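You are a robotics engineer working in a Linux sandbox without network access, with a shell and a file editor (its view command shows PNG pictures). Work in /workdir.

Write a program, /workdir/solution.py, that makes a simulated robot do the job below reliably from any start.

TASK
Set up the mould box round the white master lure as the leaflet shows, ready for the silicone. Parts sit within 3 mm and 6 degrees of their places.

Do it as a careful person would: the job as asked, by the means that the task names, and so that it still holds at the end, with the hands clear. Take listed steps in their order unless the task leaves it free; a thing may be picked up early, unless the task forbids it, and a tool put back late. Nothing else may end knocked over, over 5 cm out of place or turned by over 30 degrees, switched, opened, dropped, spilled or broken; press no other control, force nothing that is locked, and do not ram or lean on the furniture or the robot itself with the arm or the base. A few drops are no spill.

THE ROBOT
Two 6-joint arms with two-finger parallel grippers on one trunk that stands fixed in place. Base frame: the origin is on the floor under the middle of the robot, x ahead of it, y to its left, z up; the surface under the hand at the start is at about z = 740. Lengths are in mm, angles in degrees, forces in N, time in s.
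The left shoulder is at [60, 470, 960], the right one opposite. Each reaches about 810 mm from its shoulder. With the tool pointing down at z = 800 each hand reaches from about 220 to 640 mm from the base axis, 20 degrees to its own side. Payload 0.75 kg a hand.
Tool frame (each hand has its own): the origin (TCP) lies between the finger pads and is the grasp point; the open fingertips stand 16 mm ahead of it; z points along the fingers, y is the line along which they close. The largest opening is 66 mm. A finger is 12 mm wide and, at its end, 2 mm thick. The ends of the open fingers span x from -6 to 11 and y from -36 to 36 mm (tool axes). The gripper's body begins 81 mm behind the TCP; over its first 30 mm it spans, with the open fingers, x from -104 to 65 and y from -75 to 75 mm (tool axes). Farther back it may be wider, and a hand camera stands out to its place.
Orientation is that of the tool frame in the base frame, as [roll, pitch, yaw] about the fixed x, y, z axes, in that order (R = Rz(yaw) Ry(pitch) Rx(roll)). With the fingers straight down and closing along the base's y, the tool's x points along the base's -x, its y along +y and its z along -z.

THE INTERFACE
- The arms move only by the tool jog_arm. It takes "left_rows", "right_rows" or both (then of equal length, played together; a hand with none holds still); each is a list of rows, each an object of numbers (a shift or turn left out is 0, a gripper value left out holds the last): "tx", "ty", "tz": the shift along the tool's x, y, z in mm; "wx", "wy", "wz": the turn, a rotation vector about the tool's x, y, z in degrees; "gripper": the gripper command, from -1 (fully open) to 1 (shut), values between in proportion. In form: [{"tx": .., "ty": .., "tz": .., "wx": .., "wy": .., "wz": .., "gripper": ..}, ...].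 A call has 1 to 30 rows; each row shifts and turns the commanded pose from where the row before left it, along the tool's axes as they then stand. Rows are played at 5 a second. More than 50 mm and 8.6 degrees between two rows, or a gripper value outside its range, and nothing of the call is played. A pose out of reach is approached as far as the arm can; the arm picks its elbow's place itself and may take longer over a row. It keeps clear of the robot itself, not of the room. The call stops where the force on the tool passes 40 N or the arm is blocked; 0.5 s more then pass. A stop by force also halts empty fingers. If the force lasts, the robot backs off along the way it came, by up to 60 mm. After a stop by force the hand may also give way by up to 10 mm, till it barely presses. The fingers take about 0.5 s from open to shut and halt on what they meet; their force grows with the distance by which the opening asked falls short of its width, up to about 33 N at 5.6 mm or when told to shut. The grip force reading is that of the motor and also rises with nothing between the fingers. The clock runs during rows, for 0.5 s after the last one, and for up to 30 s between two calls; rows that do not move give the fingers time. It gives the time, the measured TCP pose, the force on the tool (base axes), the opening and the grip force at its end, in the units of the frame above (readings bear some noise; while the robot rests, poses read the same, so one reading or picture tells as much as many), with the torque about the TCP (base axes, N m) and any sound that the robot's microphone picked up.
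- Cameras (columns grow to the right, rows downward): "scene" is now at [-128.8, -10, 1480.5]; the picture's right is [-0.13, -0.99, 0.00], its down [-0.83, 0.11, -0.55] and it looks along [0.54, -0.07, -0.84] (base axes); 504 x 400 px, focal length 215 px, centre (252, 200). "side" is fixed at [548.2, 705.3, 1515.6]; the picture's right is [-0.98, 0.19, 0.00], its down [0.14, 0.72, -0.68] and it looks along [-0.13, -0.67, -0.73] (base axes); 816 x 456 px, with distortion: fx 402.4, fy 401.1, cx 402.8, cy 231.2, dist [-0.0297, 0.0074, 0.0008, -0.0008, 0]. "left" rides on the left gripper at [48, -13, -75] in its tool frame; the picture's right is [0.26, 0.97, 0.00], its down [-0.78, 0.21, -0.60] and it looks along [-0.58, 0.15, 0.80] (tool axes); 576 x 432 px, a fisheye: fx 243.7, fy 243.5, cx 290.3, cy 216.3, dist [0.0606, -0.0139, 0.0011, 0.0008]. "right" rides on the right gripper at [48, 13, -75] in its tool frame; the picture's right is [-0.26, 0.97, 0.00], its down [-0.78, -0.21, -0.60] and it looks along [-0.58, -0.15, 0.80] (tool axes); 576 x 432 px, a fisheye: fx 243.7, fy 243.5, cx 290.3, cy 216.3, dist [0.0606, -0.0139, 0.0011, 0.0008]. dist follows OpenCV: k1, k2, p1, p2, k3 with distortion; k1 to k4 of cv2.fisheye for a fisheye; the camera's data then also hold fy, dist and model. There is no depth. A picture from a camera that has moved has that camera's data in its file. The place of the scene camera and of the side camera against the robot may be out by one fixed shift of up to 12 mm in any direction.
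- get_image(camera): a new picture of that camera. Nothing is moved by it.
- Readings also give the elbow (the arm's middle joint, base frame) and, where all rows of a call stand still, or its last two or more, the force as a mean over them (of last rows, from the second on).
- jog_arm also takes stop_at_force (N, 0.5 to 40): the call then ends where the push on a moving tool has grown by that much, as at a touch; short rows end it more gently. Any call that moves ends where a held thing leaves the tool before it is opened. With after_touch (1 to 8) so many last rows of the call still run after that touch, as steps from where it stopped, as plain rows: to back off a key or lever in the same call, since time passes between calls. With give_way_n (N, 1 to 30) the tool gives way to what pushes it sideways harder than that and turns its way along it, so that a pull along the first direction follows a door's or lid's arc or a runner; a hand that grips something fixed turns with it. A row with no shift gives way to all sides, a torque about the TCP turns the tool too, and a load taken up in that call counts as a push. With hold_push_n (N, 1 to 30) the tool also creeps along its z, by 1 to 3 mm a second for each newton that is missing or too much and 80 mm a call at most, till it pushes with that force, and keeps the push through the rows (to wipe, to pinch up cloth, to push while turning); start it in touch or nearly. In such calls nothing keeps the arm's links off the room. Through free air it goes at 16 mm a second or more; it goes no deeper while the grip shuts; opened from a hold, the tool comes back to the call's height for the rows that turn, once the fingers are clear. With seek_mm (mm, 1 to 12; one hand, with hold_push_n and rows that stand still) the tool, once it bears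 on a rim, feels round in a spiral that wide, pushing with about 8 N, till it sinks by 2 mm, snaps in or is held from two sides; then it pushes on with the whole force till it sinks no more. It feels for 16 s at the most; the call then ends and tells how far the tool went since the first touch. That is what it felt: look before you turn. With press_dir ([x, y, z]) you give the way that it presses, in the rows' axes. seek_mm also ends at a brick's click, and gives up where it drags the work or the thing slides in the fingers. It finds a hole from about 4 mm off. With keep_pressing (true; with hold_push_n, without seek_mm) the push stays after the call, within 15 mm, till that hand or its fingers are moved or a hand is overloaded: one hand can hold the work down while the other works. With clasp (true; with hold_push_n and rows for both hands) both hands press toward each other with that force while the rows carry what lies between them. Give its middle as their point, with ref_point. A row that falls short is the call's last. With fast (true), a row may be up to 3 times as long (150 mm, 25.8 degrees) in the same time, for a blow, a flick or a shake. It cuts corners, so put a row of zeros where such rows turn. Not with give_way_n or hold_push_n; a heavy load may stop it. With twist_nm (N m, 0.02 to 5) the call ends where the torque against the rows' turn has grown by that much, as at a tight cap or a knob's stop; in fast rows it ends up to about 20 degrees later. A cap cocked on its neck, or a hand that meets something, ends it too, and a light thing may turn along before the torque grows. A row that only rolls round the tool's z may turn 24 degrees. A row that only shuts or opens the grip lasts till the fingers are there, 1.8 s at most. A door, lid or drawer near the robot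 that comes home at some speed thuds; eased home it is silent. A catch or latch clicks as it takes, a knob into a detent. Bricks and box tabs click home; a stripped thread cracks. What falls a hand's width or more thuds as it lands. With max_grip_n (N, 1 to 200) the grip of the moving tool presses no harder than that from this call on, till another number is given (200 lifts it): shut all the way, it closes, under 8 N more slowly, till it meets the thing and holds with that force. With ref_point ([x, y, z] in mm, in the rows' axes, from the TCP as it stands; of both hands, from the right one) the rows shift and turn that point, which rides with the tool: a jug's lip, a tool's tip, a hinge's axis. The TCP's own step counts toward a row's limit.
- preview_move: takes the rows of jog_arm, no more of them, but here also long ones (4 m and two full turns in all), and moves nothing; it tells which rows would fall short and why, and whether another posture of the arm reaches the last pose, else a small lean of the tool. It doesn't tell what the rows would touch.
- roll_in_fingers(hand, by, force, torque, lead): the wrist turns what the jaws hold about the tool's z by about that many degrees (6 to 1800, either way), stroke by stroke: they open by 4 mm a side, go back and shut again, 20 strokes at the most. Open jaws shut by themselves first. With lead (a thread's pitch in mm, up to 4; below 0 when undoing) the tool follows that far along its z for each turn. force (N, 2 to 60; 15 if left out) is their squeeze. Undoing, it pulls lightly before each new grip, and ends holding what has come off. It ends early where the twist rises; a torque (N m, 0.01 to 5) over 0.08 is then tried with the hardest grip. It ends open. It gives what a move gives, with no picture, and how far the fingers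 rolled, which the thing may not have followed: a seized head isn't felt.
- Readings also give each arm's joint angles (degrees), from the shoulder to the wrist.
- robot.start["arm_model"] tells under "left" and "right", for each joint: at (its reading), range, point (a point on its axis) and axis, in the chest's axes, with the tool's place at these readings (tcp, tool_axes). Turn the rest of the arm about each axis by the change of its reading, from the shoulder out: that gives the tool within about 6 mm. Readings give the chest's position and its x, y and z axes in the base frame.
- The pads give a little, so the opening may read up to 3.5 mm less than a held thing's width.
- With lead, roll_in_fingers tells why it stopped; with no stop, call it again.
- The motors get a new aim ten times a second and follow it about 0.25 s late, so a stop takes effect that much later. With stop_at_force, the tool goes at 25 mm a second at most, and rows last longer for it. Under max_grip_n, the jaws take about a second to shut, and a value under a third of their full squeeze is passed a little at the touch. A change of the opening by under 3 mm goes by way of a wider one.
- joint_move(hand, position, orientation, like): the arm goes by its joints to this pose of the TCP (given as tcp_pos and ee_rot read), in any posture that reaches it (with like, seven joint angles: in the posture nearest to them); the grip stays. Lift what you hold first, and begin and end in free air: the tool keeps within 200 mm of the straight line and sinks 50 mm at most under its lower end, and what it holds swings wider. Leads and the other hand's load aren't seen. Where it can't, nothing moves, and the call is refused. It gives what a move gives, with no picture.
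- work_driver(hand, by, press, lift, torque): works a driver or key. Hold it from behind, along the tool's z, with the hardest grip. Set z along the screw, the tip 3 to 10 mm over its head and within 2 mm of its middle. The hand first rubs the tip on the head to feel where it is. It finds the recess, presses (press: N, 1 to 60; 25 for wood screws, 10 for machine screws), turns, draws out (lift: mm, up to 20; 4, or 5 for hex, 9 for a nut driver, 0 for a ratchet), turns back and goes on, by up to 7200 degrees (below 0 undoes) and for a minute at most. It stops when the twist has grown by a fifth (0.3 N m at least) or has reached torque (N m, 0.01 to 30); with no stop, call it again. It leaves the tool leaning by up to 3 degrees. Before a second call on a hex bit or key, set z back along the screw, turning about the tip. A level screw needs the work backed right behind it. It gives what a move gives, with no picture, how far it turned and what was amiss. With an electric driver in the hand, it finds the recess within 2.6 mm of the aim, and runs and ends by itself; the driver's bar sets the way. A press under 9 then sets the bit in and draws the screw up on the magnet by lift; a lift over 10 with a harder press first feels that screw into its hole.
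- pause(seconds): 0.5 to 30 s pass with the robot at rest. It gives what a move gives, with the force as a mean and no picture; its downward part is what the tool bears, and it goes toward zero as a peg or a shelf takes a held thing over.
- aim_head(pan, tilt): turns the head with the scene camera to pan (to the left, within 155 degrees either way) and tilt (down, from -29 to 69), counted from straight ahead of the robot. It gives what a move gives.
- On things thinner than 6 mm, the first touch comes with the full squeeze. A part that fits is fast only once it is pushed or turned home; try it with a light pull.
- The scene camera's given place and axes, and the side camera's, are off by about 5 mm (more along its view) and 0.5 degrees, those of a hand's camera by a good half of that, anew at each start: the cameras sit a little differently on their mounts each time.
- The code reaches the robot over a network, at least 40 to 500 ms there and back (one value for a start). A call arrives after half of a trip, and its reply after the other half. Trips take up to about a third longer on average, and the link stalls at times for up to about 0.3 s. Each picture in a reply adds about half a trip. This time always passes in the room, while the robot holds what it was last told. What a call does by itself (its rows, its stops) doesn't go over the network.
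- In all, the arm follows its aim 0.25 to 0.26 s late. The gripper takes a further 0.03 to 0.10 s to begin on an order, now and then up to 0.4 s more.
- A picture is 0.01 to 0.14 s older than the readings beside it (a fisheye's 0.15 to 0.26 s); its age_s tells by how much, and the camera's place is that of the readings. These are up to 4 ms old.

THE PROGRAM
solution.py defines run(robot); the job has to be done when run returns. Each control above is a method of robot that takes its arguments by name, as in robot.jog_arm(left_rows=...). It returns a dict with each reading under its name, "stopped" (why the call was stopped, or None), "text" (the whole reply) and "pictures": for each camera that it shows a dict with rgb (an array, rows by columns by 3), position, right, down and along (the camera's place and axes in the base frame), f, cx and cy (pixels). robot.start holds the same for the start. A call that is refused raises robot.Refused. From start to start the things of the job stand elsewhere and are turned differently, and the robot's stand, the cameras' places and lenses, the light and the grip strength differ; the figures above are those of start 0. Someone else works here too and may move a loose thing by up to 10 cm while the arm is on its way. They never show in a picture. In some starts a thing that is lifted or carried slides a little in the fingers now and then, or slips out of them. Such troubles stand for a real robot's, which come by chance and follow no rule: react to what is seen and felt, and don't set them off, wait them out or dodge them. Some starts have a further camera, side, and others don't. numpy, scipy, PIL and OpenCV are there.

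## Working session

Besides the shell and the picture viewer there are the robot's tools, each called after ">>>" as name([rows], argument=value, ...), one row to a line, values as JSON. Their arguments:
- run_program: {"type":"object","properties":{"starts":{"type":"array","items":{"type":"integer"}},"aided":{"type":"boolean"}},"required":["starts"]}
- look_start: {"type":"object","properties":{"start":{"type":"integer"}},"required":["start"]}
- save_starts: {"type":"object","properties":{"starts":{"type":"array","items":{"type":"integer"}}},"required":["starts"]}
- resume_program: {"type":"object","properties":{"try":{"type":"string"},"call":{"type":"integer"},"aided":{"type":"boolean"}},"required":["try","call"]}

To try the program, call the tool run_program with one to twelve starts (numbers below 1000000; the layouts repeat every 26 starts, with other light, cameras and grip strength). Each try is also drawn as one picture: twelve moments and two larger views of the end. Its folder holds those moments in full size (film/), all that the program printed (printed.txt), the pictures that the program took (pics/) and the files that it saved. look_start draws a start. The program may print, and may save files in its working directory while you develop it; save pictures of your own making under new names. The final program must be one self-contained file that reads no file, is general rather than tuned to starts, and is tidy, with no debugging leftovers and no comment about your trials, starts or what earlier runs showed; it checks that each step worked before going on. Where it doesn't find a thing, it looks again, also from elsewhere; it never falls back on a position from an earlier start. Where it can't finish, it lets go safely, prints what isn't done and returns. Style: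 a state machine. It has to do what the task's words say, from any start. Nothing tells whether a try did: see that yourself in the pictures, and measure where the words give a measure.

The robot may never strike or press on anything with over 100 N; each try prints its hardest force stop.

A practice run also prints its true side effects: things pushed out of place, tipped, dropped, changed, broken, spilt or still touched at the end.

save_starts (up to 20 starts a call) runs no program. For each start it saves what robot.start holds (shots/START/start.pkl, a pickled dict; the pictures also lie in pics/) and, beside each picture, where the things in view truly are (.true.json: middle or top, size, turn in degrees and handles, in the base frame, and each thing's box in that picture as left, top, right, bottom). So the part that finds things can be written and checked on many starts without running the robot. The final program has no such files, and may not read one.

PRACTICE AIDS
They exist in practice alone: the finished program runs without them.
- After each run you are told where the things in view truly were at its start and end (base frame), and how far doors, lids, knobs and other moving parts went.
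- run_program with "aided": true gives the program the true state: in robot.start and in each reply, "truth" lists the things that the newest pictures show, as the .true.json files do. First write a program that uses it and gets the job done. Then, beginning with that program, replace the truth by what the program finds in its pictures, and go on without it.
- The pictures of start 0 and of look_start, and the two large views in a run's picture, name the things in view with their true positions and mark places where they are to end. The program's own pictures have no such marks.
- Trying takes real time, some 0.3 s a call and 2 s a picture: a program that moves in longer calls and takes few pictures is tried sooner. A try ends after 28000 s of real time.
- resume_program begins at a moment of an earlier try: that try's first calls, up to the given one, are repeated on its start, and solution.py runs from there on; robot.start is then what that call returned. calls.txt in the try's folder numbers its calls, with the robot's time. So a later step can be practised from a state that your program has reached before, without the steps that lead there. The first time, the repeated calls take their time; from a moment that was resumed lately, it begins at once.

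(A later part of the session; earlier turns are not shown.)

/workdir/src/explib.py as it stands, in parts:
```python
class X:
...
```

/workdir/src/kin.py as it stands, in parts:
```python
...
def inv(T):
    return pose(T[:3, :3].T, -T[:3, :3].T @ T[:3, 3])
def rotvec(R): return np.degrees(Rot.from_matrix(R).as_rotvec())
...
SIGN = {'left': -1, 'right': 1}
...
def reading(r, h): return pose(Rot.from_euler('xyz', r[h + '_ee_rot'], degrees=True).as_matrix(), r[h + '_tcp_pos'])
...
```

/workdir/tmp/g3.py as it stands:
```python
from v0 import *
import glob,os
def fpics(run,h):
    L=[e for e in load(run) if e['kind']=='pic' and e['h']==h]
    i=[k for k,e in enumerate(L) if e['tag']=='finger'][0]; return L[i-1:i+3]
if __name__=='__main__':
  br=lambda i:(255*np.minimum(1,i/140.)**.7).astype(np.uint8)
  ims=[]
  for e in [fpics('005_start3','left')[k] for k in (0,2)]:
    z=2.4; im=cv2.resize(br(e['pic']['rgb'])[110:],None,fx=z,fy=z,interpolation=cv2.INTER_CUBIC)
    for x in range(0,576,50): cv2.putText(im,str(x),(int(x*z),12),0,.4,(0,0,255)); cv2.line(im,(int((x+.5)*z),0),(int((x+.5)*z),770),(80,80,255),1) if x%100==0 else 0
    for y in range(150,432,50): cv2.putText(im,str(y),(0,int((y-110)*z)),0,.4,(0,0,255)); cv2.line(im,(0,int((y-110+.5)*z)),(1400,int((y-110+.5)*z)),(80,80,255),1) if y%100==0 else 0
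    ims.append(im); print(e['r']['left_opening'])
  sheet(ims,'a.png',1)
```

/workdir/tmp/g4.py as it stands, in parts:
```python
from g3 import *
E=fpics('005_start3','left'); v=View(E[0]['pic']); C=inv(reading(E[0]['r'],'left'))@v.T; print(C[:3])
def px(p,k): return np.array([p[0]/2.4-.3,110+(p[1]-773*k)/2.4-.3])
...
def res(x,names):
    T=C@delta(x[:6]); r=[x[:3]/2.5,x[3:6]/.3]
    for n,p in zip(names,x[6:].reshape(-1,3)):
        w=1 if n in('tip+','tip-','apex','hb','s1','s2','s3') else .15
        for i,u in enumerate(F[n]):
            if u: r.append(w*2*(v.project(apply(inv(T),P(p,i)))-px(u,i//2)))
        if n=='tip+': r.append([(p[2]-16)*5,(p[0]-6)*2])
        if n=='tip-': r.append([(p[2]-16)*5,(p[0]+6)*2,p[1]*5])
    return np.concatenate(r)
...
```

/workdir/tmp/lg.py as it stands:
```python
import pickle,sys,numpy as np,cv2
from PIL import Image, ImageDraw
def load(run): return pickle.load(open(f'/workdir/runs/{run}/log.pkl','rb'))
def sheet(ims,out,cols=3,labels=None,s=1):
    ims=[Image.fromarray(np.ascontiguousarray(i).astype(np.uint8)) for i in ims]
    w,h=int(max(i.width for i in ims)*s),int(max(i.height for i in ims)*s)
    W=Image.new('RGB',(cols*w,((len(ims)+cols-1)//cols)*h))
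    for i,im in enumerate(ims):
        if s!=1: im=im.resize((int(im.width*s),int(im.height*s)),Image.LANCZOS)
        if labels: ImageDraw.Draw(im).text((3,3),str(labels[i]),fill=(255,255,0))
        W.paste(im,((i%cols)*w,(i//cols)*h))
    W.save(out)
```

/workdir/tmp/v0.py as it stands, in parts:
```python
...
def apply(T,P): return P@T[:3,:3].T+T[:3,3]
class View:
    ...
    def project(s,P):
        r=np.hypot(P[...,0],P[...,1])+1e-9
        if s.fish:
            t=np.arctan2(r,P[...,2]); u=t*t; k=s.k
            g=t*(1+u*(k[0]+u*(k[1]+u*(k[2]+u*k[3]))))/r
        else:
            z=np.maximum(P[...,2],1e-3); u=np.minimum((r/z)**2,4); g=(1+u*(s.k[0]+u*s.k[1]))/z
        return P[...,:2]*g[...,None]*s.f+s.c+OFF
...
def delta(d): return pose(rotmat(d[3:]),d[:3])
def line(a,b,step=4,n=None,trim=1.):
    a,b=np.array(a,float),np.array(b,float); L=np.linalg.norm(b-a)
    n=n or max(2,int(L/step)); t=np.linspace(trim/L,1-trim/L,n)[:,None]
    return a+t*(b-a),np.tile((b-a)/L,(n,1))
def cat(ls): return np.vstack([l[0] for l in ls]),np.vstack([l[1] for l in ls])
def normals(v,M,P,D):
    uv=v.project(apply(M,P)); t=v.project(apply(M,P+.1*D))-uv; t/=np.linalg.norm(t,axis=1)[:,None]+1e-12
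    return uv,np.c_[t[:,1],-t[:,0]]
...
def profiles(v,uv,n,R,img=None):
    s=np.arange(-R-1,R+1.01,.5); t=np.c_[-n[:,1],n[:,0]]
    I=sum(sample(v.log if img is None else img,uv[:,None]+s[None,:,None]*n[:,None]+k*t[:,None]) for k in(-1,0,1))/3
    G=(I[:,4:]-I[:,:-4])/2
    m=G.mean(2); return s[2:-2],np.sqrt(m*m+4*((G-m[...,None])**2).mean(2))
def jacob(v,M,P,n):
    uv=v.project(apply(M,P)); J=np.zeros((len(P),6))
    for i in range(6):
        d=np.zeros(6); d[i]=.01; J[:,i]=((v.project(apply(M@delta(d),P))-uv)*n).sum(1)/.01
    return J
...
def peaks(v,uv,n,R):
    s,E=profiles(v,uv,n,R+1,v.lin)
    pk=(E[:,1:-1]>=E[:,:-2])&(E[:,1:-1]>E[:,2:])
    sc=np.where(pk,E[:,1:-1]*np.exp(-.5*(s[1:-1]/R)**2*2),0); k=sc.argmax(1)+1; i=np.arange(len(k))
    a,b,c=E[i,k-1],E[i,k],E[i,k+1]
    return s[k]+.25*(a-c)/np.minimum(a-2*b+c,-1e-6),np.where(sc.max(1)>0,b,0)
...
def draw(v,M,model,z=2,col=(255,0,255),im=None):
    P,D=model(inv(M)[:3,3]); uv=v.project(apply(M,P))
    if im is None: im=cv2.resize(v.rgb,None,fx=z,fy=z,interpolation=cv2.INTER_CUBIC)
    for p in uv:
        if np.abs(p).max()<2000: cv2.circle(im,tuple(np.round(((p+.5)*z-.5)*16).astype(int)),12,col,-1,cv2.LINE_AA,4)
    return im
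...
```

```bash
cd /workdir/tmp; cat > g5.py <<'E'
from g3 import *
import v0
v0.valid=lambda v,uv,M,P:(uv[:,0]>3)&(uv[:,0]<572)&(uv[:,1]>3)&(uv[:,1]<428)&(np.linalg.norm(uv-v.c,axis=1)<275)
P0=dict(ax=-4.5,ay=.2,bx=-31,by=8,cx=5.5,cy=1.5,dx=17,dy=18,tz=16,ty=.5,hx=-1.5,hy=2.5,ix=-20,iy=7,o=0)
def mk(p,op,cam):
    ls=[]
    for s in(1,-1):
        f=lambda x,y,z:(x,s*(y+op/2),z)
        if op>10 or s*cam[1]<0: ls.append(line(f(p['ax'],p['ay'],16),f(p['bx'],p['by'],-54),n=30,trim=4))
        if op>20: ls.append(line(f(-4,p['ty'],p['tz']),f(5,p['ty'],p['tz']),n=8,trim=1.5)) if s*(cam[1]-s*op/2)<0 else None
        a,b=np.array(f(p['cx'],p['cy'],16)),np.array(f(p['dx'],p['dy'],-30)); ls.append(line(a,a+(b-a)*.8,n=25,trim=2))
    return cat(ls)
S=[]
for d in sorted(glob.glob('/workdir/runs/005_*')):
  for h in SIGN:
    E=fpics(os.path.basename(d),h); V=[View(e['pic']) for e in E]
    for v in V: v.lin=cv2.GaussianBlur((v.rgb.astype(np.float32)/255)**GAM,(0,0),.6)*4 if (GAM:=float(sys.argv[1])) else 0
    C=inv(reading(E[0]['r'],h))@V[0].T; S.append(dict(V=V,op=[e['r'][h+'_opening'] for e in E],C0=C,M=inv(C),h=h,d=d[-2:]))
par=dict(P0); free=[k for k in P0 if k not in('hx','hy','ix','iy','o','ty')]; rng=np.random.default_rng(0)
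pri=np.array([2,2,2,.3,.3,.3])
def dev(s): X=inv(s['C0'])@inv(s['M']); return np.r_[X[:3,3],rotvec(X[:3,:3])]
for s in S:
  for sc in(1,.4):
    d=rng.normal(size=(4000,6))*pri*sc; tot=0
    for v,op in zip(s['V'],s['op']):
        P,D=mk(par,op,s['C0'][:3,3]); uv,n=normals(v,s['M'],P,D); J=jacob(v,s['M'],P,n); t,E=profiles(v,uv,n,30); E=cv2.GaussianBlur(np.minimum(E/.15,1),(0,1),4*sc)
        tot=tot+E[np.arange(len(P)),np.clip(np.round((d@J.T+30)*2).astype(int),0,len(t)-1)].sum(1)
    s['M']=s['M']@delta(d[tot.argmax()])
for it,R in enumerate((5,4,3,3,2,2,2,2)):
    nf=len(free); N=nf+6*len(S); H=np.eye(N)*1e-3; g=np.zeros(N); rs=[]
    for k,s in enumerate(S):
        ix=np.r_[np.arange(nf),nf+6*k+np.arange(6)]; M=s['M']; cam=s['C0'][:3,3]; rr=[]
        for v,op in zip(s['V'],s['op']):
            P,D=mk(par,op,cam); uv,n=normals(v,M,P,D); o,e=peaks(v,uv,n,R); w=np.minimum(e/.1,1)**2/(1+(o/(R*.3))**2)/4
            A=np.c_[np.array([((v.project(apply(M,mk({**par,f:par[f]+.01},op,cam)[0]))-uv)*n).sum(1)/.01 for f in free]).T,jacob(v,M,P,n)]
            H[np.ix_(ix,ix)]+=A.T@(A*w[:,None]); g[ix]+=A.T@(w*o); rr.append(o[e>.05])
        d0=dev(s); B=np.array([(dev({**s,'M':M@delta(np.eye(6)[i]*.01)})-d0)/.01 for i in range(6)]).T/pri[:,None]
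        H[np.ix_(ix[nf:],ix[nf:])]+=B.T@B; g[ix[nf:]]-=B.T@(d0/pri); rs.append(np.median(np.abs(np.concatenate(rr))))
    x=np.linalg.solve(H,g)
    for i,f in enumerate(free): par[f]+=x[i]
    for k,s in enumerate(S): s['M']=s['M']@delta(x[nf+6*k:nf+6*k+6])
print({k:round(float(par[k]),2) for k in free},np.array(rs))
D=np.array([dev(s) for s in S]); print(D.std(0),D.mean(0)); print(np.array([inv(s['M'])[:3,3] for s in S])[::2].std(0),np.array([s['C0'][:3,3] for s in S])[::2].std(0))
sheet([draw(S[k]['V'][i],S[k]['M'],lambda c:mk(par,S[k]['op'][i],c),z=1.2) for k,i in((0,0),(1,1),(4,2),(7,3))],'a.png',2)
pickle.dump({(s['d'],s['h']):inv(s['M']) for s in S},open('mounts.pkl','wb'))
E
python3 g5.py 2; python3 g5.py 1
```

```text
{'ax': -1.53, 'ay': 0.04, 'bx': -26.19, 'by': 6.82, 'cx': 9.52, 'cy': 0.76, 'dx': 18.72, 'dy': 20.54, 'tz': 18.6} [0.19 0.22 0.18 0.17 0.19 0.16 0.21 0.21 0.17 0.13 0.17 0.2  0.2  0.25 0.18 0.18 0.2  0.19 0.2  0.16 0.16 0.16 0.18 0.15]
[1.53 1.87 2.8  0.1  0.09 0.2 ] [ 0.37 -0.01 -0.01  0.01  0.07  0.06]
[2.78 1.76 2.58] [0.83 0.95 0.19]
{'ax': -1.45, 'ay': 0.14, 'bx': -26.11, 'by': 6.87, 'cx': 9.43, 'cy': 0.69, 'dx': 18.65, 'dy': 20.51, 'tz': 18.21} [0.17 0.22 0.17 0.18 0.18 0.16 0.22 0.22 0.17 0.12 0.16 0.18 0.2  0.26 0.19 0.17 0.18 0.2  0.22 0.16 0.15 0.19 0.22 0.15]
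[1.53 1.9  2.75 0.1  0.1  0.2 ] [ 0.39 -0.02 -0.01  0.01  0.06  0.07]
[2.78 1.75 2.57] [0.83 0.95 0.19]
```

View /workdir/tmp/a.png

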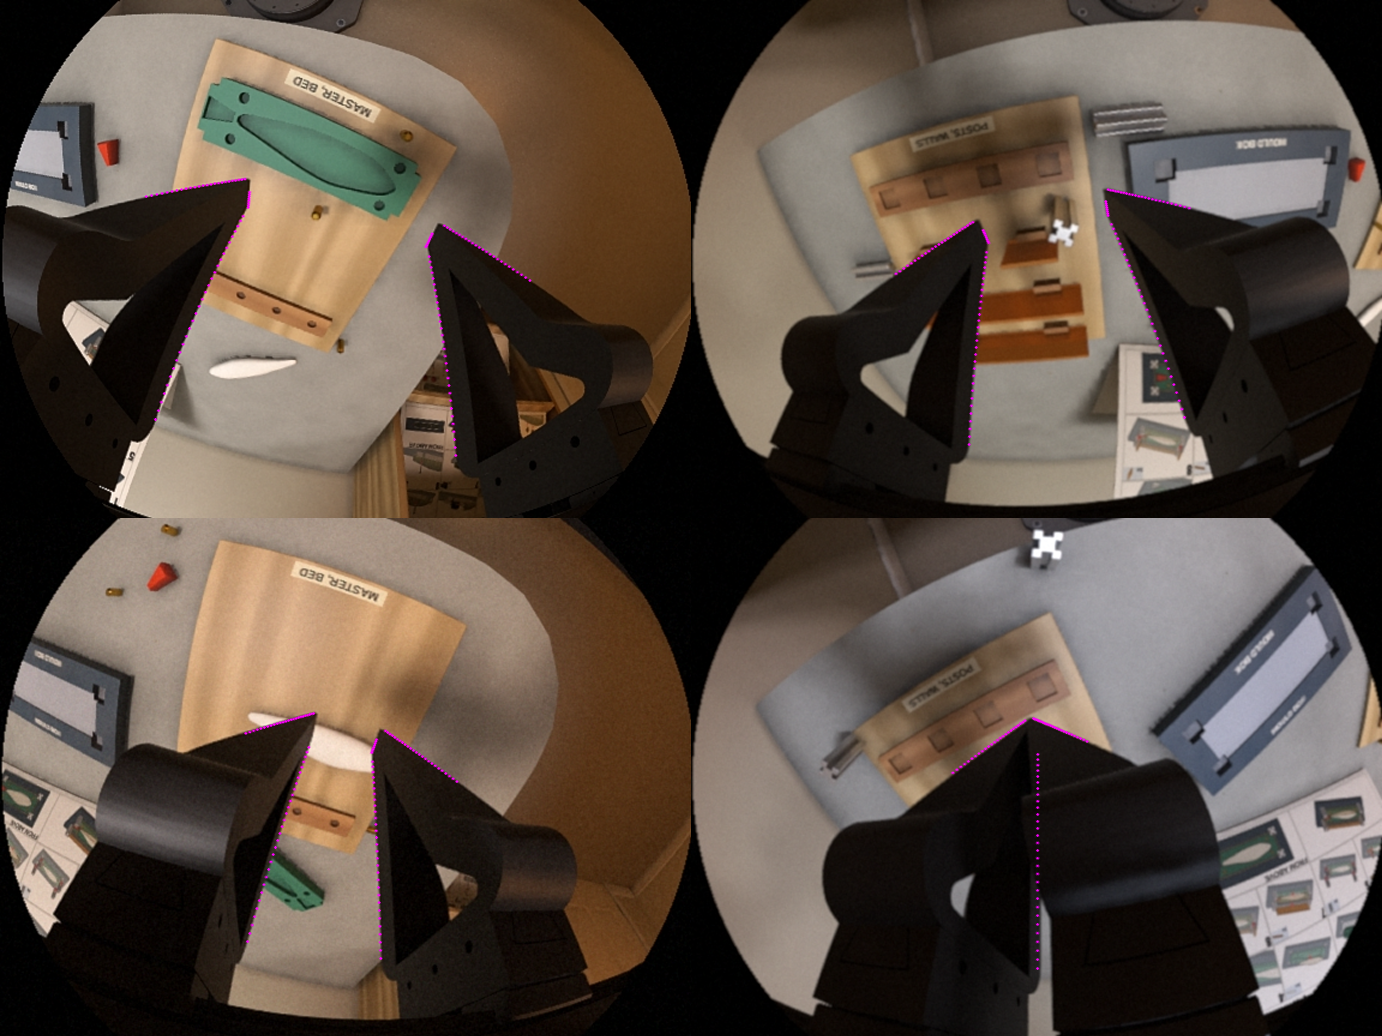

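```bash
cd /workdir/tmp; sed -e "s/print(C\[:3\])/C=pickle.load(open('mounts.pkl','rb'))[('t3','left')]/; s#x\[:3\]/2.5,x\[3:6\]/.3#x[:3]/.02,x[3:6]/.01#; /if n=='tip/d" g4.py > g6.py; python3 g6.py; cat bd2.py | head -40
```

```text
[-0.02 -0.   -0.   -0.   -0.    0.01] [ 47.74 -13.74 -71.95] 0.5880807189160022
tip+ [ 8.12  0.85 18.13]
tip- [-0.16 -0.01 15.86]
base- [-27.13   7.87 -54.09]
apex [ 1.97  2.54 -1.07]
hb [-16.15   6.85 -54.52]
s1 [ 12.55   7.74 -61.37]
s2 [  0.84   7.5  -61.29]
s3 [-10.57   7.13 -61.35]
knee [ 19.91   5.4  -37.88]
kn_in [ 26.99   7.48 -49.43]
kn_low [ 19.99   7.61 -58.56]
kn_out [ 19.95  25.87 -58.68]
kn_top [ 25.07  28.13 -42.58]
b_out [ 17.67  28.   -66.39]
b_in [ 18.94   7.84 -70.32]
from bd1 import *
D=pickle.load(open('bed.pkl','rb'))
XS=[-83,-80,-76,-70,-62,-54,-45,-35,-25,-12,0,15,30,45,58,62,65]
UP=[2.5,6.5,9.8,12.5,15.2,17.2,19.3,20.8,21,20,18,14.5,11,8,5.2,4,1.5]
DN=[-2.5,-5,-7.5,-11,-14.8,-16.5,-17,-17.3,-17.3,-17,-16,-14,-11.5,-9.3,-7.2,-5.5,-2.5]
P0=dict(a=100,b=29,h=16,nx=92.1,ny=21.05,hx0=-79,hx1=66.4,hy=19,hr=4.9,wx0=69.5,wx1=98.5,wy0=4.5,wy1=10.5,wd=5,cd=9,hd=8)
for i in range(len(XS)): P0['u%d'%i]=UP[i]; P0['d%d'%i]=DN[i]
def circle(c,r,n=20,a=None):
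    a=np.arange(n)*2*np.pi/n if a is None else a
    return np.array(c)+r*np.c_[np.cos(a),np.sin(a),0*a],np.c_[-np.sin(a),np.cos(a),0*a]
def mk(p,cam):
    ls=[outl(p,cam)]
    for t in(1,-1):
        for k in('hx0','hx1'):
            ls.append(circle((p[k],t*p['hy'],0),p['hr']))
            d=np.array([P0[k],t*19])-cam[:2]
            if .25<np.linalg.norm(d)/cam[2]<.7: ls.append(circle((p[k],t*p['hy'],-p['hd']),p['hr'],a=np.arctan2(d[1],d[0])+np.linspace(-.6,.6,5)))
        ls.append(line((p['wx0'],t*p['wy0'],0),(p['wx1'],t*p['wy1'],0),n=12))
    ls+=[line((p['wx0'],-4,0),(p['wx0'],4,0),n=4),line((p['wx1'],-10,0),(p['wx1'],10,0),n=8)]
    if .3<(98-cam[0])/cam[2]<1.5 and abs(cam[1])<cam[2]*.6: ls.append(line((p['wx1'],-5,-p['wd']),(p['wx1'],5,-p['wd']),n=6))
    for k,t in(('u',1),('d',-1)):
        for i in range(len(XS)-1):
            n=max(2,(XS[i+1]-XS[i])//3)
            ls.append(line((XS[i],p[k+str(i)],0),(XS[i+1],p[k+str(i+1)],0),n=n,trim=.6))
            if 5<=i<=11 and .25<(18-t*cam[1])/cam[2]<1.3: ls.append(line((XS[i],p[k+str(i)],-p['cd']),(XS[i+1],p[k+str(i+1)],-p['cd']),n=n,trim=.6))
    return cat(ls)
V=[d[0] for d in D]; Ms=[d[1] for d in D]
fr=[k for k in P0 if k not in('a','b')]
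p,Ms=bundle(V,Ms,mk,P0,fr,iters=4,R=4)
p,Ms=bundle(V,Ms,mk,p,fr,iters=4,R=2)
sheet([draw(V[i],Ms[i],lambda c:mk(p,c),z=2)[:520] for i in(1,5,7,12)],'a.png',2,s=.8)
```

```bash
mkdir -p /workdir/parts; cd /workdir/parts; cat > 10_math.py <<'E'
import itertools

import cv2
import numpy as np
from scipy.ndimage import gaussian_filter1d
from scipy.optimize import least_squares, linear_sum_assignment
from scipy.spatial import ConvexHull
from scipy.spatial.transform import Rotation

cv2.setNumThreads(1)
RNG = np.random.default_rng(0)

# ---------------------------------------------------------------- poses (mm, degrees)

X, Y, Z = np.eye(3)
norm = np.linalg.norm


def unit(v):
    return v / (norm(v, axis=-1, keepdims=True) + 1e-12)


def rot(w):
    return cv2.Rodrigues(np.radians(np.asarray(w, float)))[0]


def rx(a):
    return rot(X * a)


def ry(a):
    return rot(Y * a)


def rz(a):
    return rot(Z * a)


def rotvec(R):
    return np.degrees(Rotation.from_matrix(R).as_rotvec())


def pose(R=None, p=(0, 0, 0)):
    T = np.eye(4)
    if R is not None:
        T[:3, :3] = R
    T[:3, 3] = p
    return T


def shift(*p):
    return pose(None, np.hstack(p))


def inv(T):
    return pose(T[:3, :3].T, -T[:3, :3].T @ T[:3, 3])


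def apply(T, points):
    return np.asarray(points, float) @ T[:3, :3].T + T[:3, 3]


def step(d):
    """The pose that shifts by d[:3] and turns by d[3:]."""
    return pose(rot(d[3:]), d[:3])


def gap(A, B):
    """The step that leads from pose A to pose B, in A's axes."""
    D = inv(A) @ B
    return np.r_[D[:3, 3], rotvec(D[:3, :3])]


def nudge(T, d):
    """T shifted and turned about its own origin, along the base's axes."""
    return pose(rot(d[3:]) @ T[:3, :3], T[:3, 3] + d[:3])


def heading(v):
    return np.degrees(np.arctan2(v[1], v[0]))


def angle(a, b):
    return np.degrees(np.arccos(np.clip(unit(a) @ unit(b), -1, 1)))


def wrap(a):
    return (a + 180.) % 360. - 180.


def turn_onto(a, b):
    """The least rotation that takes direction a to direction b."""
    return rot(unit(np.cross(a, b)) * angle(a, b))


# ---------------------------------------------------------------- the arms' kinematics

HANDS = {'left': -1, 'right': 1}
DOWN = np.diag([-1., 1, -1])
UPPER_ARM, ELBOW_BEND, FOREARM, WRIST_TO_TCP = 305.85, 11.225, 300., 199.75


def shoulder(hand):
    return np.array([60., -470. * HANDS[hand], 960.])


def links(hand, q):
    """The tool's pose, each joint's axis, and a point on each axis."""
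    s, base = HANDS[hand], shoulder(hand)
    waist = rz(s * q[0])
    fore = waist @ ry(q[1] + q[2])
    rolled = fore @ rz(s * q[3])
    R = rolled @ ry(q[4]) @ rz(s * q[5])
    elbow = base + waist @ ry(q[1] + ELBOW_BEND)[:, 2] * UPPER_ARM
    wrist = elbow + fore[:, 2] * FOREARM
    axes = np.array([s * Z, waist[:, 1], waist[:, 1], s * fore[:, 2], rolled[:, 1], s * R[:, 2]])
    return pose(R, wrist + R[:, 2] * WRIST_TO_TCP), axes, np.array([base, base, elbow, wrist, wrist, wrist])


def forward(hand, q):
    return links(hand, q)[0]


def inverse(hand, T):
    """Joint angles for a tool pose, or None where it is out of reach."""
    s = HANDS[hand]
    w = T[:3, 3] - T[:3, 2] * WRIST_TO_TCP - shoulder(hand)
    c = (w @ w - UPPER_ARM ** 2 - FOREARM ** 2) / (2 * UPPER_ARM * FOREARM)
    if abs(c) > 1:
        return None
    bend = np.arccos(c)
    lean = np.arctan2(np.hypot(w[0], w[1]), w[2]) - np.arctan2(FOREARM * np.sin(bend), UPPER_ARM + FOREARM * c)
    M = (rz(heading(w)) @ ry(np.degrees(lean + bend))).T @ T[:3, :3]
    return np.array([s * heading(w), np.degrees(lean) - ELBOW_BEND, np.degrees(bend) + ELBOW_BEND,
                     s * heading(M[:, 2]), angle(M[:, 2], Z), s * heading((-M[2, 0], M[2, 1]))])


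def gravity_load(hand, q):
    """The torque (N m) that the arm's own weight puts on each joint."""
    T, axes, points = links(hand, q)
    masses = ((1, .8, .3 * points[1] + .7 * points[2]), (2, .75, .4 * points[2] + .6 * points[3]),
              (5, .75, apply(T, (-20, 0, -100))))
    load = np.zeros(6)
    for last, mass, at in masses:
        load[:last + 1] += (np.cross(at - points, -9.81e-3 * mass * Z) * axes).sum(1)[:last + 1]
    return load


E
cat > 20_shapes.py <<'E'
# ---------------------------------------------------------------- shapes

class Solid:
    """A convex piece of a shape."""

    def __init__(self, points):
        hull = ConvexHull(np.asarray(points, float))
        self.planes = np.unique(hull.equations.round(4), axis=0)
        self.points = hull.points[hull.vertices]
        self.middle = (self.points.min(0) + self.points.max(0)) / 2
        self.radius = norm(self.points - self.middle, axis=1).max()

    def distance(self, points):
        return (points @ self.planes[:, :3].T + self.planes[:, 3]).max(-1)

    def hides(self, eye, points, grow=0.):
        """Which of the points lie behind this solid as seen from the eye."""
        hidden = np.zeros(len(points), bool)
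        near = norm(np.cross(unit(points - eye), self.middle - eye), axis=1) < self.radius + 3 * abs(grow)
        if near.any():
            a = self.planes[:, :3] @ eye + self.planes[:, 3] - grow
            b = points[near] @ self.planes[:, :3].T + self.planes[:, 3] - grow
            t = a / (a - b + 1e-12)
            enter = np.where(a > 0, np.where(b < 0, t, 9), 0).max(1)
            hidden[near] = enter < np.where((a <= 0) & (b > 0), t, 1).min(1)
        return hidden


def block(xs, ys, zs):
    return Solid(list(itertools.product(xs, ys, zs)))


def rectangle(x, y, at=(0, 0)):
    return np.array([(x, -y), (x, y), (-x, y), (-x, -y)], float) + at


def circle(radius, at=(0, 0), count=16):
    a = np.arange(count) * 2 * np.pi / count
    return radius * np.c_[np.cos(a), np.sin(a)] + at


def crease(a, b, face, other, spacing=2.5):
    """Samples along an edge: point, direction and the normals of the faces that meet there."""
    a, b = np.asarray(a, float), np.asarray(b, float)
    count = max(1, int(round(norm(b - a) / spacing)))
    along = (np.arange(count)[:, None] + .5) / count
    return np.hstack([a + along * (b - a), np.tile(np.r_[unit(b - a), face, other], (count, 1))])


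def rim(outline, z, face=Z, spacing=2.5):
    """The creases round an anticlockwise outline; a clockwise one is the rim of a hole."""
    ends = np.c_[outline, np.full(len(outline), z)]
    return np.vstack([crease(a, b, face, unit(np.cross(b - a, Z)), spacing) for a, b in zip(ends, np.roll(ends, -1, 0))])


def prism(outline, low, high, spacing=2.5):
    outline = np.asarray(outline, float)
    sides = unit(np.cross(np.c_[np.roll(outline, -1, 0) - outline, np.zeros(len(outline))], Z))
    upright = [crease((*p, low), (*p, high), a, b, spacing)
               for p, a, b in zip(outline, sides, np.roll(sides, 1, 0)) if np.cross(b, a)[2] > .5]
    return np.vstack([rim(outline, high, Z, spacing), rim(outline, low, -Z, spacing), *upright])


class Shape:
    """What a thing looks like and the room it takes: creases, a smooth skin, convex solids."""

    def __init__(self, solids, creases=(), skin=()):
        self.solids = solids
        self.creases = np.vstack([np.zeros((0, 12)), *creases])
        self.skin = np.vstack([np.zeros((0, 6)), *skin])
        self.corners = np.vstack([s.points for s in solids])
        self.radius = norm(self.corners, axis=1).max()

    def hides(self, eye, points, grow=0.):
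        return np.any([s.hides(eye, points, grow) for s in self.solids], 0)

    def outline(self, eye):
        """Points and directions of the edges seen from the eye, and which of them border the background."""
        c = self.creases
        sight = unit(eye - c[:, :3])
        front = np.c_[(sight * c[:, 6:9]).sum(1), (sight * c[:, 9:]).sum(1)]
        seen = front.max(1) > .02
        sight = unit(eye - self.skin[:, :3])
        grazed = np.abs((sight * self.skin[:, 3:]).sum(1)) < .07
        points = np.vstack([c[seen, :3], self.skin[grazed, :3]])
        outward = np.vstack([c[seen, 6:9] + c[seen, 9:], self.skin[grazed, 3:]])
        along = np.vstack([c[seen, 3:6], unit(np.cross(sight[grazed], self.skin[grazed, 3:]))])
        along[(np.cross(along, points - eye) * outward).sum(1) < 0] *= -1
        border = np.r_[front[seen].min(1) < 0, np.ones(grazed.sum(), bool)]
        clear = ~self.hides(eye, points, -.4)
        return points[clear], along[clear], border[clear]


def finger_solids(side):
    """One finger, with the inner face of its tip at y = 0."""
    blade = [(-1.2, 0, 17.5), (9, 0, 17.5), (-1.2, 1.2, 17.5), (9.4, 1.2, 17.5),
             (-27, 7, -56), (20, 5.4, -38), (21, 24.5, -40), (-8, 28, -58), (20, 7.5, -58)]
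    knuckle = [(x, y, z) for x, z in circle(10.5, (17.5, -49.5), 12) for y in (7, 28.5)]
    root = list(itertools.product((-22, 19.5), (7.3, 29), (-56, -82)))
    return [Solid(np.array(points) * (1, side, 1)) for points in (blade, knuckle, root)]


FINGERS = {side: Shape(finger_solids(side)) for side in (1, -1)}
TIP = np.array([4., 0, 17.5])


def finger_poses(tool, opening):
    return [(FINGERS[side], tool @ shift(0, side * opening / 2, 0)) for side in (1, -1)]


def finger_outline(opening):
    """The finger edges that stand out against the background in the hand's own camera."""
    lines = []
    for side in (1, -1):
        edges = [((-2.5, .4, 13), (-24.7, 6.5, -50)), ((9.8, 1.5, 14), (16.8, 16.5, -21))]
        lines += [crease(*((np.array(e) + (0, opening / 2, 0)) * (1, side, 1)), X, X, 1.5) for e in edges]
    return Shape([block((0, 1), (0, 1), (90, 91))], lines)


E
cat > 30_vision.py <<'E'
# ---------------------------------------------------------------- pictures

class View:
    """A picture with its lens and the camera's pose in the base frame."""

    def __init__(self, picture):
        self.rgb = np.ascontiguousarray(picture['rgb'][..., :3])
        self.focal = np.array([picture['f'], picture.get('fy', picture['f'])])
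        self.centre = np.array([picture['cx'], picture['cy']])
        self.fisheye = picture.get('model') == 'fisheye'
        self.dist = np.array(picture.get('dist', np.zeros(4)), float)[:4] * (1, 1, self.fisheye, self.fisheye)
        u, _, vt = np.linalg.svd(np.column_stack([picture['right'], picture['down'], picture['along']]))
        self.pose = pose(u @ vt, picture['position'])
        self.tone = np.log(cv2.GaussianBlur(self.rgb.astype(np.float32), (0, 0), .7) + 40)
        self.arm, self.joints, self.opening, self.mount, self.carried = None, None, 0., np.eye(4), []

    def _stretch(self, t):
        return 1 + np.polyval([*self.dist[::-1], 0], t * t)

    def image_of(self, points):
        """Pixels of points in the camera's own frame."""
        r = np.hypot(points[..., 0], points[..., 1]) + 1e-9
        t = np.arctan2(r, points[..., 2])
        t = np.minimum(t, 1.5) if self.fisheye else np.tan(np.minimum(t, 1.2))
        return points[..., :2] * (t * self._stretch(t) / r)[..., None] * self.focal + self.centre

    def project(self, points):
        return self.image_of(apply(inv(self.pose), points))

    def rays(self, pixels):
        x = (np.asarray(pixels, float) - self.centre) / self.focal
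        t = r = norm(x, axis=-1) + 1e-9
        for _ in range(6):
            t = r / self._stretch(t)
        t = t if self.fisheye else np.arctan(t)
        return np.concatenate([x * (np.sin(t) / r)[..., None], np.cos(t)[..., None]], -1) @ self.pose[:3, :3].T

    def on_plane(self, pixels, z):
        rays = self.rays(pixels)
        return self.eye + rays * ((z - self.eye[2]) / np.minimum(rays[..., 2], -1e-3))[..., None]

    @property
    def eye(self):
        return self.pose[:3, 3]

    @property
    def tool(self):
        return self.pose @ inv(self.mount)

    def framed(self, pixels, margin=4):
        height, width = self.rgb.shape[:2]
        inside = ((pixels >= margin) & (pixels < (width - 1 - margin, height - 1 - margin))).all(-1)
        return inside & (norm(pixels - self.centre, axis=-1) < (1.15 * self.focal[0] - margin if self.fisheye else 1e4))

    def sees(self, points, blockers=(), grow=1.2):
        """Which points are in the picture and hidden neither by the fingers nor by the blockers."""
        seen = self.framed(self.project(points))
        for shape, T in [*(finger_poses(self.tool, self.opening) if self.arm else ()), *blockers]:
            if seen.any():
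                local = inv(T)
                seen[seen] = ~shape.hides(apply(local, self.eye), apply(local, points[seen]), grow)
        return seen


def sample(image, pixels):
    pixels = pixels.astype(np.float32)
    return cv2.remap(image, pixels[..., 0], pixels[..., 1], cv2.INTER_LINEAR, borderMode=cv2.BORDER_REPLICATE)


class Edges:
    """The edges that a shape at pose T shows in a view, and how they shift with that pose."""

    def __init__(self, view, shape, T, blockers=(), most=500):
        points, along, border = shape.outline(apply(inv(T), view.eye))
        keep = np.flatnonzero(view.sees(apply(T, points), blockers))
        keep = keep[np.linspace(0, len(keep) - 1, min(most, len(keep))).astype(int)]
        points, along, M = points[keep], along[keep], inv(view.pose) @ T
        self.view, self.points, self.border, self.count = view, points, border[keep], len(keep)
        self.pixels = view.image_of(apply(M, points))
        slopes = np.stack([view.image_of(apply(M, points + .01 * e)) - self.pixels for e in np.eye(3)], -1) / .01
        self.tangent = unit(np.einsum('nij,nj->ni', slopes, along))
        self.normal = self.tangent[:, ::-1] * (1, -1)
        moves = np.einsum('ni,nij->nj', self.normal, slopes)
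        self.jacobian = np.hstack([moves, np.radians(np.cross(points, moves))])

    def strength(self, reach):
        """How much the picture changes across each edge, at offsets of half a pixel up to the reach."""
        offsets = np.arange(-reach - 1, reach + 1.01, .5)
        at = self.pixels[:, None] + offsets[:, None] * self.normal[:, None]
        tone = sum(sample(self.view.tone, at + k * self.tangent[:, None]) for k in (-1.3, 0, 1.3)) / 3
        slope = (tone[:, 4:] - tone[:, :-4]) / 2
        grey = slope.mean(2)
        return offsets[2:-2], np.sqrt(grey ** 2 + 4 * ((slope - grey[..., None]) ** 2).mean(2))

    def nearest(self, reach):
        """Offset and strength of the picture's edge nearest to each of the shape's."""
        offsets, E = self.strength(reach + 1)
        peak = (E[:, 1:-1] >= E[:, :-2]) & (E[:, 1:-1] > E[:, 2:])
        merit = peak * np.minimum(E[:, 1:-1], 2 * CLEAR_EDGE) * np.exp(-(offsets[1:-1] / reach) ** 2)
        k, i = merit.argmax(1) + 1, np.arange(self.count)
        a, b, c = E[i, k - 1], E[i, k], E[i, k + 1]
        return offsets[k] + .25 * (a - c) / np.minimum(a - 2 * b + c, -1e-6), b * (merit.max(1) > 0)


CLEAR_EDGE = .05


class Match:
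    """A shape's pose as found in pictures, with how well it is pinned down and borne out."""

    def __init__(self, T, information=np.zeros((6, 6)), score=0., count=0):
        self.pose, self.information, self.score, self.count = T, information, score, count


def search(shape, T, views, spread, blockers=(), scales=(1, .5, .25)):
    """Tries poses round T, spread as given (columns: one-sigma steps), for the one richest in edges."""
    for scale in scales:
        tries = RNG.normal(size=(1500, spread.shape[1])) @ spread.T * scale * RNG.uniform(.3, 1.3, (1500, 1))
        tries[0], merit = 0, np.zeros(1500)
        for view in views:
            edges = Edges(view, shape, T, blockers, 200)
            if edges.count:
                moved = tries @ edges.jacobian.T
                reach = int(min(45, np.percentile(np.abs(moved), 98) + 3))
                E = gaussian_filter1d(np.minimum(edges.strength(reach)[1] / (2 * CLEAR_EDGE), 1), max(1, reach / 6), 1)
                index = np.clip(np.round((moved + reach) * 2).astype(int), 0, E.shape[1] - 1)
                merit += E[np.arange(edges.count), index].sum(1)
        T = T @ step(tries[merit.argmax()])
    return T


def refine(shape, T, views, spread, blockers=(), reaches=(4, 3, 2, 2), anchor=None):
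    """Draws the shape's edges onto the pictures' by robust least squares, within the spread."""
    held = np.zeros(spread.shape[1]) if anchor is None else np.linalg.lstsq(spread, gap(anchor, T), rcond=None)[0]
    for reach in reaches:
        edges = [e for e in (Edges(view, shape, T, blockers) for view in views) if e.count]
        if sum(e.count for e in edges) < 8:
            return Match(T)
        offset, strength = np.hstack([e.nearest(reach) for e in edges])
        J = np.vstack([e.jacobian for e in edges])
        A, d = J @ spread, np.zeros(spread.shape[1])
        for _ in range(6):
            weight = np.minimum(strength / CLEAR_EDGE, 1) ** 2 / (1 + ((offset - A @ d) / (.3 * reach)) ** 2) ** 2
            d = np.linalg.solve(A.T @ (A * weight[:, None]) + np.eye(len(d)), A.T @ (weight * offset) - held)
        T, held = T @ step(spread @ d), held + d
    agrees = (np.abs(offset - A @ d) < .9) * np.minimum(strength / CLEAR_EDGE, 1)
    return Match(T, J.T @ (J * weight[:, None]), agrees.mean(), len(agrees))


def locate(shape, T, views, spread, blockers=(), tries=1):
    matches = [refine(shape, search(shape, T, views, spread, blockers), views, spread, blockers, anchor=T)
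               for _ in range(tries)]
    return max(matches, key=lambda m: m.score)


def spread_about(T, frame, sigmas):
    """Steps of the pose T that shift it along, and turn it about, the axes of another frame."""
    columns = [gap(T, frame @ step(np.eye(6)[i] * .01) @ inv(frame) @ T) * s / .01 for i, s in enumerate(sigmas) if s]
    return np.array(columns).T


E
cat > /workdir/tmp/lib.py <<'E'
import glob,os,sys,pickle,time
sys.path.insert(0,'/workdir/tmp')
for _f in sorted(glob.glob('/workdir/parts/[0-8]*.py')): exec(compile(open(_f).read(),_f,'exec'))
from lg import load,sheet
np.set_printoptions(suppress=True,linewidth=200,precision=2)
def reading(r,h): return pose(Rotation.from_euler('xyz', r[h + '_ee_rot'], degrees=True).as_matrix(), r[h + '_tcp_pos'])
def draw(v,items,z=2,im=None,col=(255,0,255),blockers=(),gam=.8):
    if im is None: im=cv2.resize((255*(v.rgb/255.)**gam).astype(np.uint8),None,fx=z,fy=z,interpolation=cv2.INTER_CUBIC)
    for shape,T in items:
        for p in Edges(v,shape,T,blockers,3000).pixels: cv2.circle(im,tuple(np.round(((p+.5)*z-.5)*16).astype(int)),10,col,-1,cv2.LINE_AA,4)
    return im
def crop(im,uv,r,z):
    M=np.array([[z,0,(r-uv[0])*z],[0,z,(r-uv[1])*z]],float); return cv2.warpAffine(im,M,(int(2*r*z),int(2*r*z)),flags=cv2.INTER_CUBIC)
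def zoom(v,items,at,r,size=340,blockers=(),gam=.8):
    uv=v.project(np.array(at,float)); z=size/2/r; im=crop((255*(v.rgb/255.)**gam).astype(np.uint8),uv,r,z)
    for k,(shape,T) in enumerate(items):
        for p in Edges(v,shape,T,blockers,3000).pixels: cv2.circle(im,tuple(np.round((p-uv+r)*z*16).astype(int)),10,[(255,0,255),(0,255,255),(0,255,0),(255,255,0)][k%4],-1,cv2.LINE_AA,4)
    return im
E
cat > 25_parts.py <<'E'
# ---------------------------------------------------------------- the parts, each about its own middle

TABLE, BOARD = 740., 749.
PLATE_TOP, RECESS_DEPTH, SOCKET_DEPTH = 11.25, 2.3, 11.
SOCKETS = [(x, y) for x in (103, -103) for y in (32, -32)]
BED_TOP = 8.
HOLES = [(x, y) for x in (-79, 66.2) for y in (19, -19)]
CAVITY_X = [-84.5, -83, -80, -76, -70, -62, -54, -45, -35, -25, -12, 0, 15, 30, 45, 58, 62, 65]
CAVITY_LEFT = [1.2, 3.5, 7.2, 9.9, 12.3, 14.7, 16.6, 18.6, 20.6, 21.2, 20.1, 18.4, 15.2, 11.8, 8.5, 5.5, 4.2, 1.8]
CAVITY_RIGHT = [-.8, -2.8, -5.5, -7.8, -11, -14.4, -16.4, -17.1, -17.5, -17.6, -17.2, -16.8, -14.6, -12, -9.6, -7.1, -5.4, -2.4]


def plate_shape():
    top, floor = PLATE_TOP, PLATE_TOP - RECESS_DEPTH
    solids = [block((-135, 135), (-60, 60), (-top, top - SOCKET_DEPTH)), block((-92.5, 92.5), (-29.5, 29.5), (0, floor)),
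              block((-100.5, 100.5), (-21.5, 21.5), (0, floor))]
    creases = [prism(rectangle(135, 60), -top, top, 4)]
    for s in (1, -1):
        solids += [block((-135, 135), (s * 42.5, s * 60), (0, top)), block((s * 113.5, s * 135), (-60, 60), (0, top)),
                   block((-92.5, 92.5), (s * 29.5, s * 60), (0, top)), block((s * 100.5, s * 135), (-21.5, 21.5), (0, top))]
        for a, b, inward in (((-90, 29.5), (90, 29.5), -Y), ((100.5, -20), (100.5, 20), -X)):
            a, b = s * np.array(a), s * np.array(b)
            creases += [crease((*a, floor), (*b, floor), s * inward, s * inward, 4),
                        crease((*a, top), (*b, top), -s * inward, -s * inward, 4)]
    for x, y in SOCKETS:
        edge = rim(rectangle(10.5, 10.5, (x, y))[::-1], top)
        creases.append(edge[(np.abs(edge[:, 0]) > 100.5) | (np.abs(edge[:, 1]) > 29.5)])
    return Shape(solids, creases)


def bed_shape():
    corner = [(100, 21), (92.1, 21), (92.1, 29)]
    half = [(x, -y) for x, y in corner[::-1]] + corner
    cavity = list(zip(CAVITY_X, CAVITY_LEFT)) + list(zip(CAVITY_X, CAVITY_RIGHT))[::-1]
    pocket = [(69.2, 4.7), (98.5, 10.6), (98.5, -10.6), (69.2, -4.7)]
    holes = [cavity, pocket] + [circle(5, at)[::-1] for at in HOLES]
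    return Shape([block((-100, 100), (-21, 21), (-8, 8)), block((-92.1, 92.1), (-29, 29), (-8, 8))],
                 [prism(half + [(-x, -y) for x, y in half], -8, 8, 3)] + [rim(np.array(h), BED_TOP, Z, 3) for h in holes])


PLATE, BED = plate_shape(), bed_shape()


E
cd ../tmp; cat > c1.py <<'E'
from lib import *
class A: pass
def mk(e,mount=None):
    v=View(e['pic']); h=e['h']; v.arm=h; v.opening=e['r'][h+'_opening']; T=reading(e['r'],h)
    v.mount=inv(T)@v.pose; v.rep=v.mount.copy(); v.J=np.delete(e['r'][h+'_joint angles'],2); v.Q=inverse(h,T); v.tag=e['tag']; v.truth=e['truth']; v.cmd=e['cmd']; return v
def fingercal(V):
    # all views with the same opening; tool frame -> camera
    W=[]; C=V[0].rep
    for v in V:
        w=View.__new__(View); w.__dict__.update(v.__dict__); w.arm=None; w.pose=C; W.append(w)
    sp=spread_about(np.eye(4),C,(2.5,2.5,2.5,.15,.15,.2))
    m=locate(finger_outline(V[0].opening),np.eye(4),W,sp,tries=2)
    return inv(m.pose)@C,m
if __name__=='__main__':
  M=pickle.load(open('mounts.pkl','rb')); out={}; ims=[]
  for s in (0,1,3,5,10,14):
    L=[e for e in load('006_start%d'%s) if e['kind']=='pic']
    t=[t for e in L for t in e['truth'] if 'plate' in t['name']][0]; W=pose(rz(t['yaw']),(*t['centre'][:2],TABLE+PLATE_TOP))
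    for h in HANDS:
        V=[mk(e) for e in L if e['h']==h and e['tag']!='gripper']; t0=time.time(); C,m=fingercal(V[:4]); key=(('t%d'%s)[-2:],h)
        print(s,h,'%.2f %.1fs'%(m.score,time.time()-t0),gap(V[0].rep,C),gap(M[key],C) if key in M else '')
        R=[]; t0=time.time()
        for v in V:
            if v.tag!='plate': continue
            v.mount=C; v.pose=v.pose@inv(v.rep)@C; v.read=v.pose.copy()
            m=locate(PLATE,W,[v],spread_about(W,v.tool@shift(0,0,-130),(6,6,6,3,3,3)),tries=3)
            R.append(dict(J=v.J,Q=v.Q,C=C,rep=v.rep,read=v.read,M=inv(v.pose)@m.pose,info=m.information,score=m.score,cmd=v.cmd))
            if m.score<.6: ims.append(draw(v,[(PLATE,m.pose)],.8))
        print('   ',np.array([r['score'] for r in R]),'%.1fs'%(time.time()-t0)); out[s,h]=(W,R)
  pickle.dump(out,open('cal.pkl','wb')); sheet(ims[:9],'a.png',3)
E
python3 c1.py
```

```text
0 left 0.95 0.1s [-1.41  2.31 -1.06  0.01  0.32 -0.36] 
    [0.97 0.87 0.96 0.87 0.85 0.9  0.94 0.91 0.98 0.96 0.97 0.9  0.91 0.94] 1.8s
0 right 0.97 0.1s [ 4.18 -5.2   3.62  0.01 -0.07  0.33] 
    [0.86 0.83 0.89 0.93 0.92 0.97 0.84 0.89 0.87 0.88 0.95 0.93 0.92 0.94] 1.9s
1 left 0.98 0.1s [ 0.24 -1.43  2.33 -0.21  0.22  0.31] [-0.16 -0.48  0.66 -0.17  0.03 -0.03]
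    [0.87 0.86 0.96 0.86 0.83 0.85 0.88 0.97 0.9  0.92 0.92 0.81 0.98 0.87] 1.9s
1 right 0.93 0.1s [-1.28 -1.51 -2.82 -0.12 -0.24  0.29] [ 0.33 -0.74  0.89 -0.26 -0.08  0.14]
    [0.97 0.92 0.78 0.91 0.93 0.91 0.85 0.9  0.89 0.95 0.93 0.79 0.85 0.96] 2.0s
3 left 0.95 0.1s [-1.58 -1.74  1.69 -0.12  0.3   0.07] [-0.25 -0.61  0.82 -0.19  0.08 -0.05]
    [0.96 0.95 0.91 0.94 0.87 0.95 0.91 0.88 0.98 0.96 0.85 0.81 0.88 0.93] 1.9s
3 right 0.99 0.2s [-1.58  2.05 -1.03 -0.07 -0.17  0.47] [ 0.03 -0.19  0.45  0.    0.01  0.03]
    [0.94 0.92 0.86 0.88 0.85 0.92 0.98 0.96 0.94 0.96 0.98 0.97 0.92 0.95] 1.8s
5 left 0.97 0.1s [-1.48 -2.66 -2.81 -0.12  0.14 -0.08] [-0.42 -0.53  0.45 -0.23  0.18 -0.06]
    [0.92 0.77 0.82 0.9  0.97 0.95 0.81 0.93 0.93 0.82 0.91 0.92 0.94 0.95] 1.8s
5 right 0.99 0.1s [-0.02 -4.77  0.69 -0.03  0.07  0.3 ] [ 0.21 -0.55  0.59 -0.23 -0.08  0.03]
    [0.9  0.79 0.76 0.86 0.95 0.89 0.91 0.86 0.8  0.85 0.95 0.95 0.91 0.95] 2.0s
10 left 0.97 0.1s [-2.14 -0.22  1.1   0.11  0.24 -0.13] [-0.33 -0.32  0.5  -0.09  0.16 -0.02]
    [0.93 0.89 0.87 0.97 0.89 0.87 0.97 0.95 0.98 0.96 0.97 0.92 0.98 0.94] 1.8s
10 right 0.98 0.1s [ 0.74  2.31  3.24 -0.18 -0.07  0.18] [ 0.07 -0.56  0.72 -0.17 -0.02  0.04]
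    [0.96 0.84 0.9  0.57 0.9  0.93 0.96 0.94 0.87 0.94 0.9  0.89 0.91 0.87] 1.9s
14 left 0.98 0.3s [-0.18 -2.99  0.47 -0.07  0.22 -0.21] [-0.41 -0.46  0.6  -0.14  0.2  -0.04]
    [0.85 0.95 0.89 0.94 0.94 0.83 0.9  0.89 0.83 0.92 0.97 0.86 0.85 0.91] 1.9s
14 right 0.98 0.1s [ 1.9  -2.49  1.26 -0.1  -0.1   0.43] [ 0.29 -0.52  0.81 -0.11 -0.11  0.07]
    [0.93 0.98 0.8  0.89 0.9  0.92 0.97 0.98 0.87 0.9  0.9  0.96 0.88 0.79] 1.7s
```

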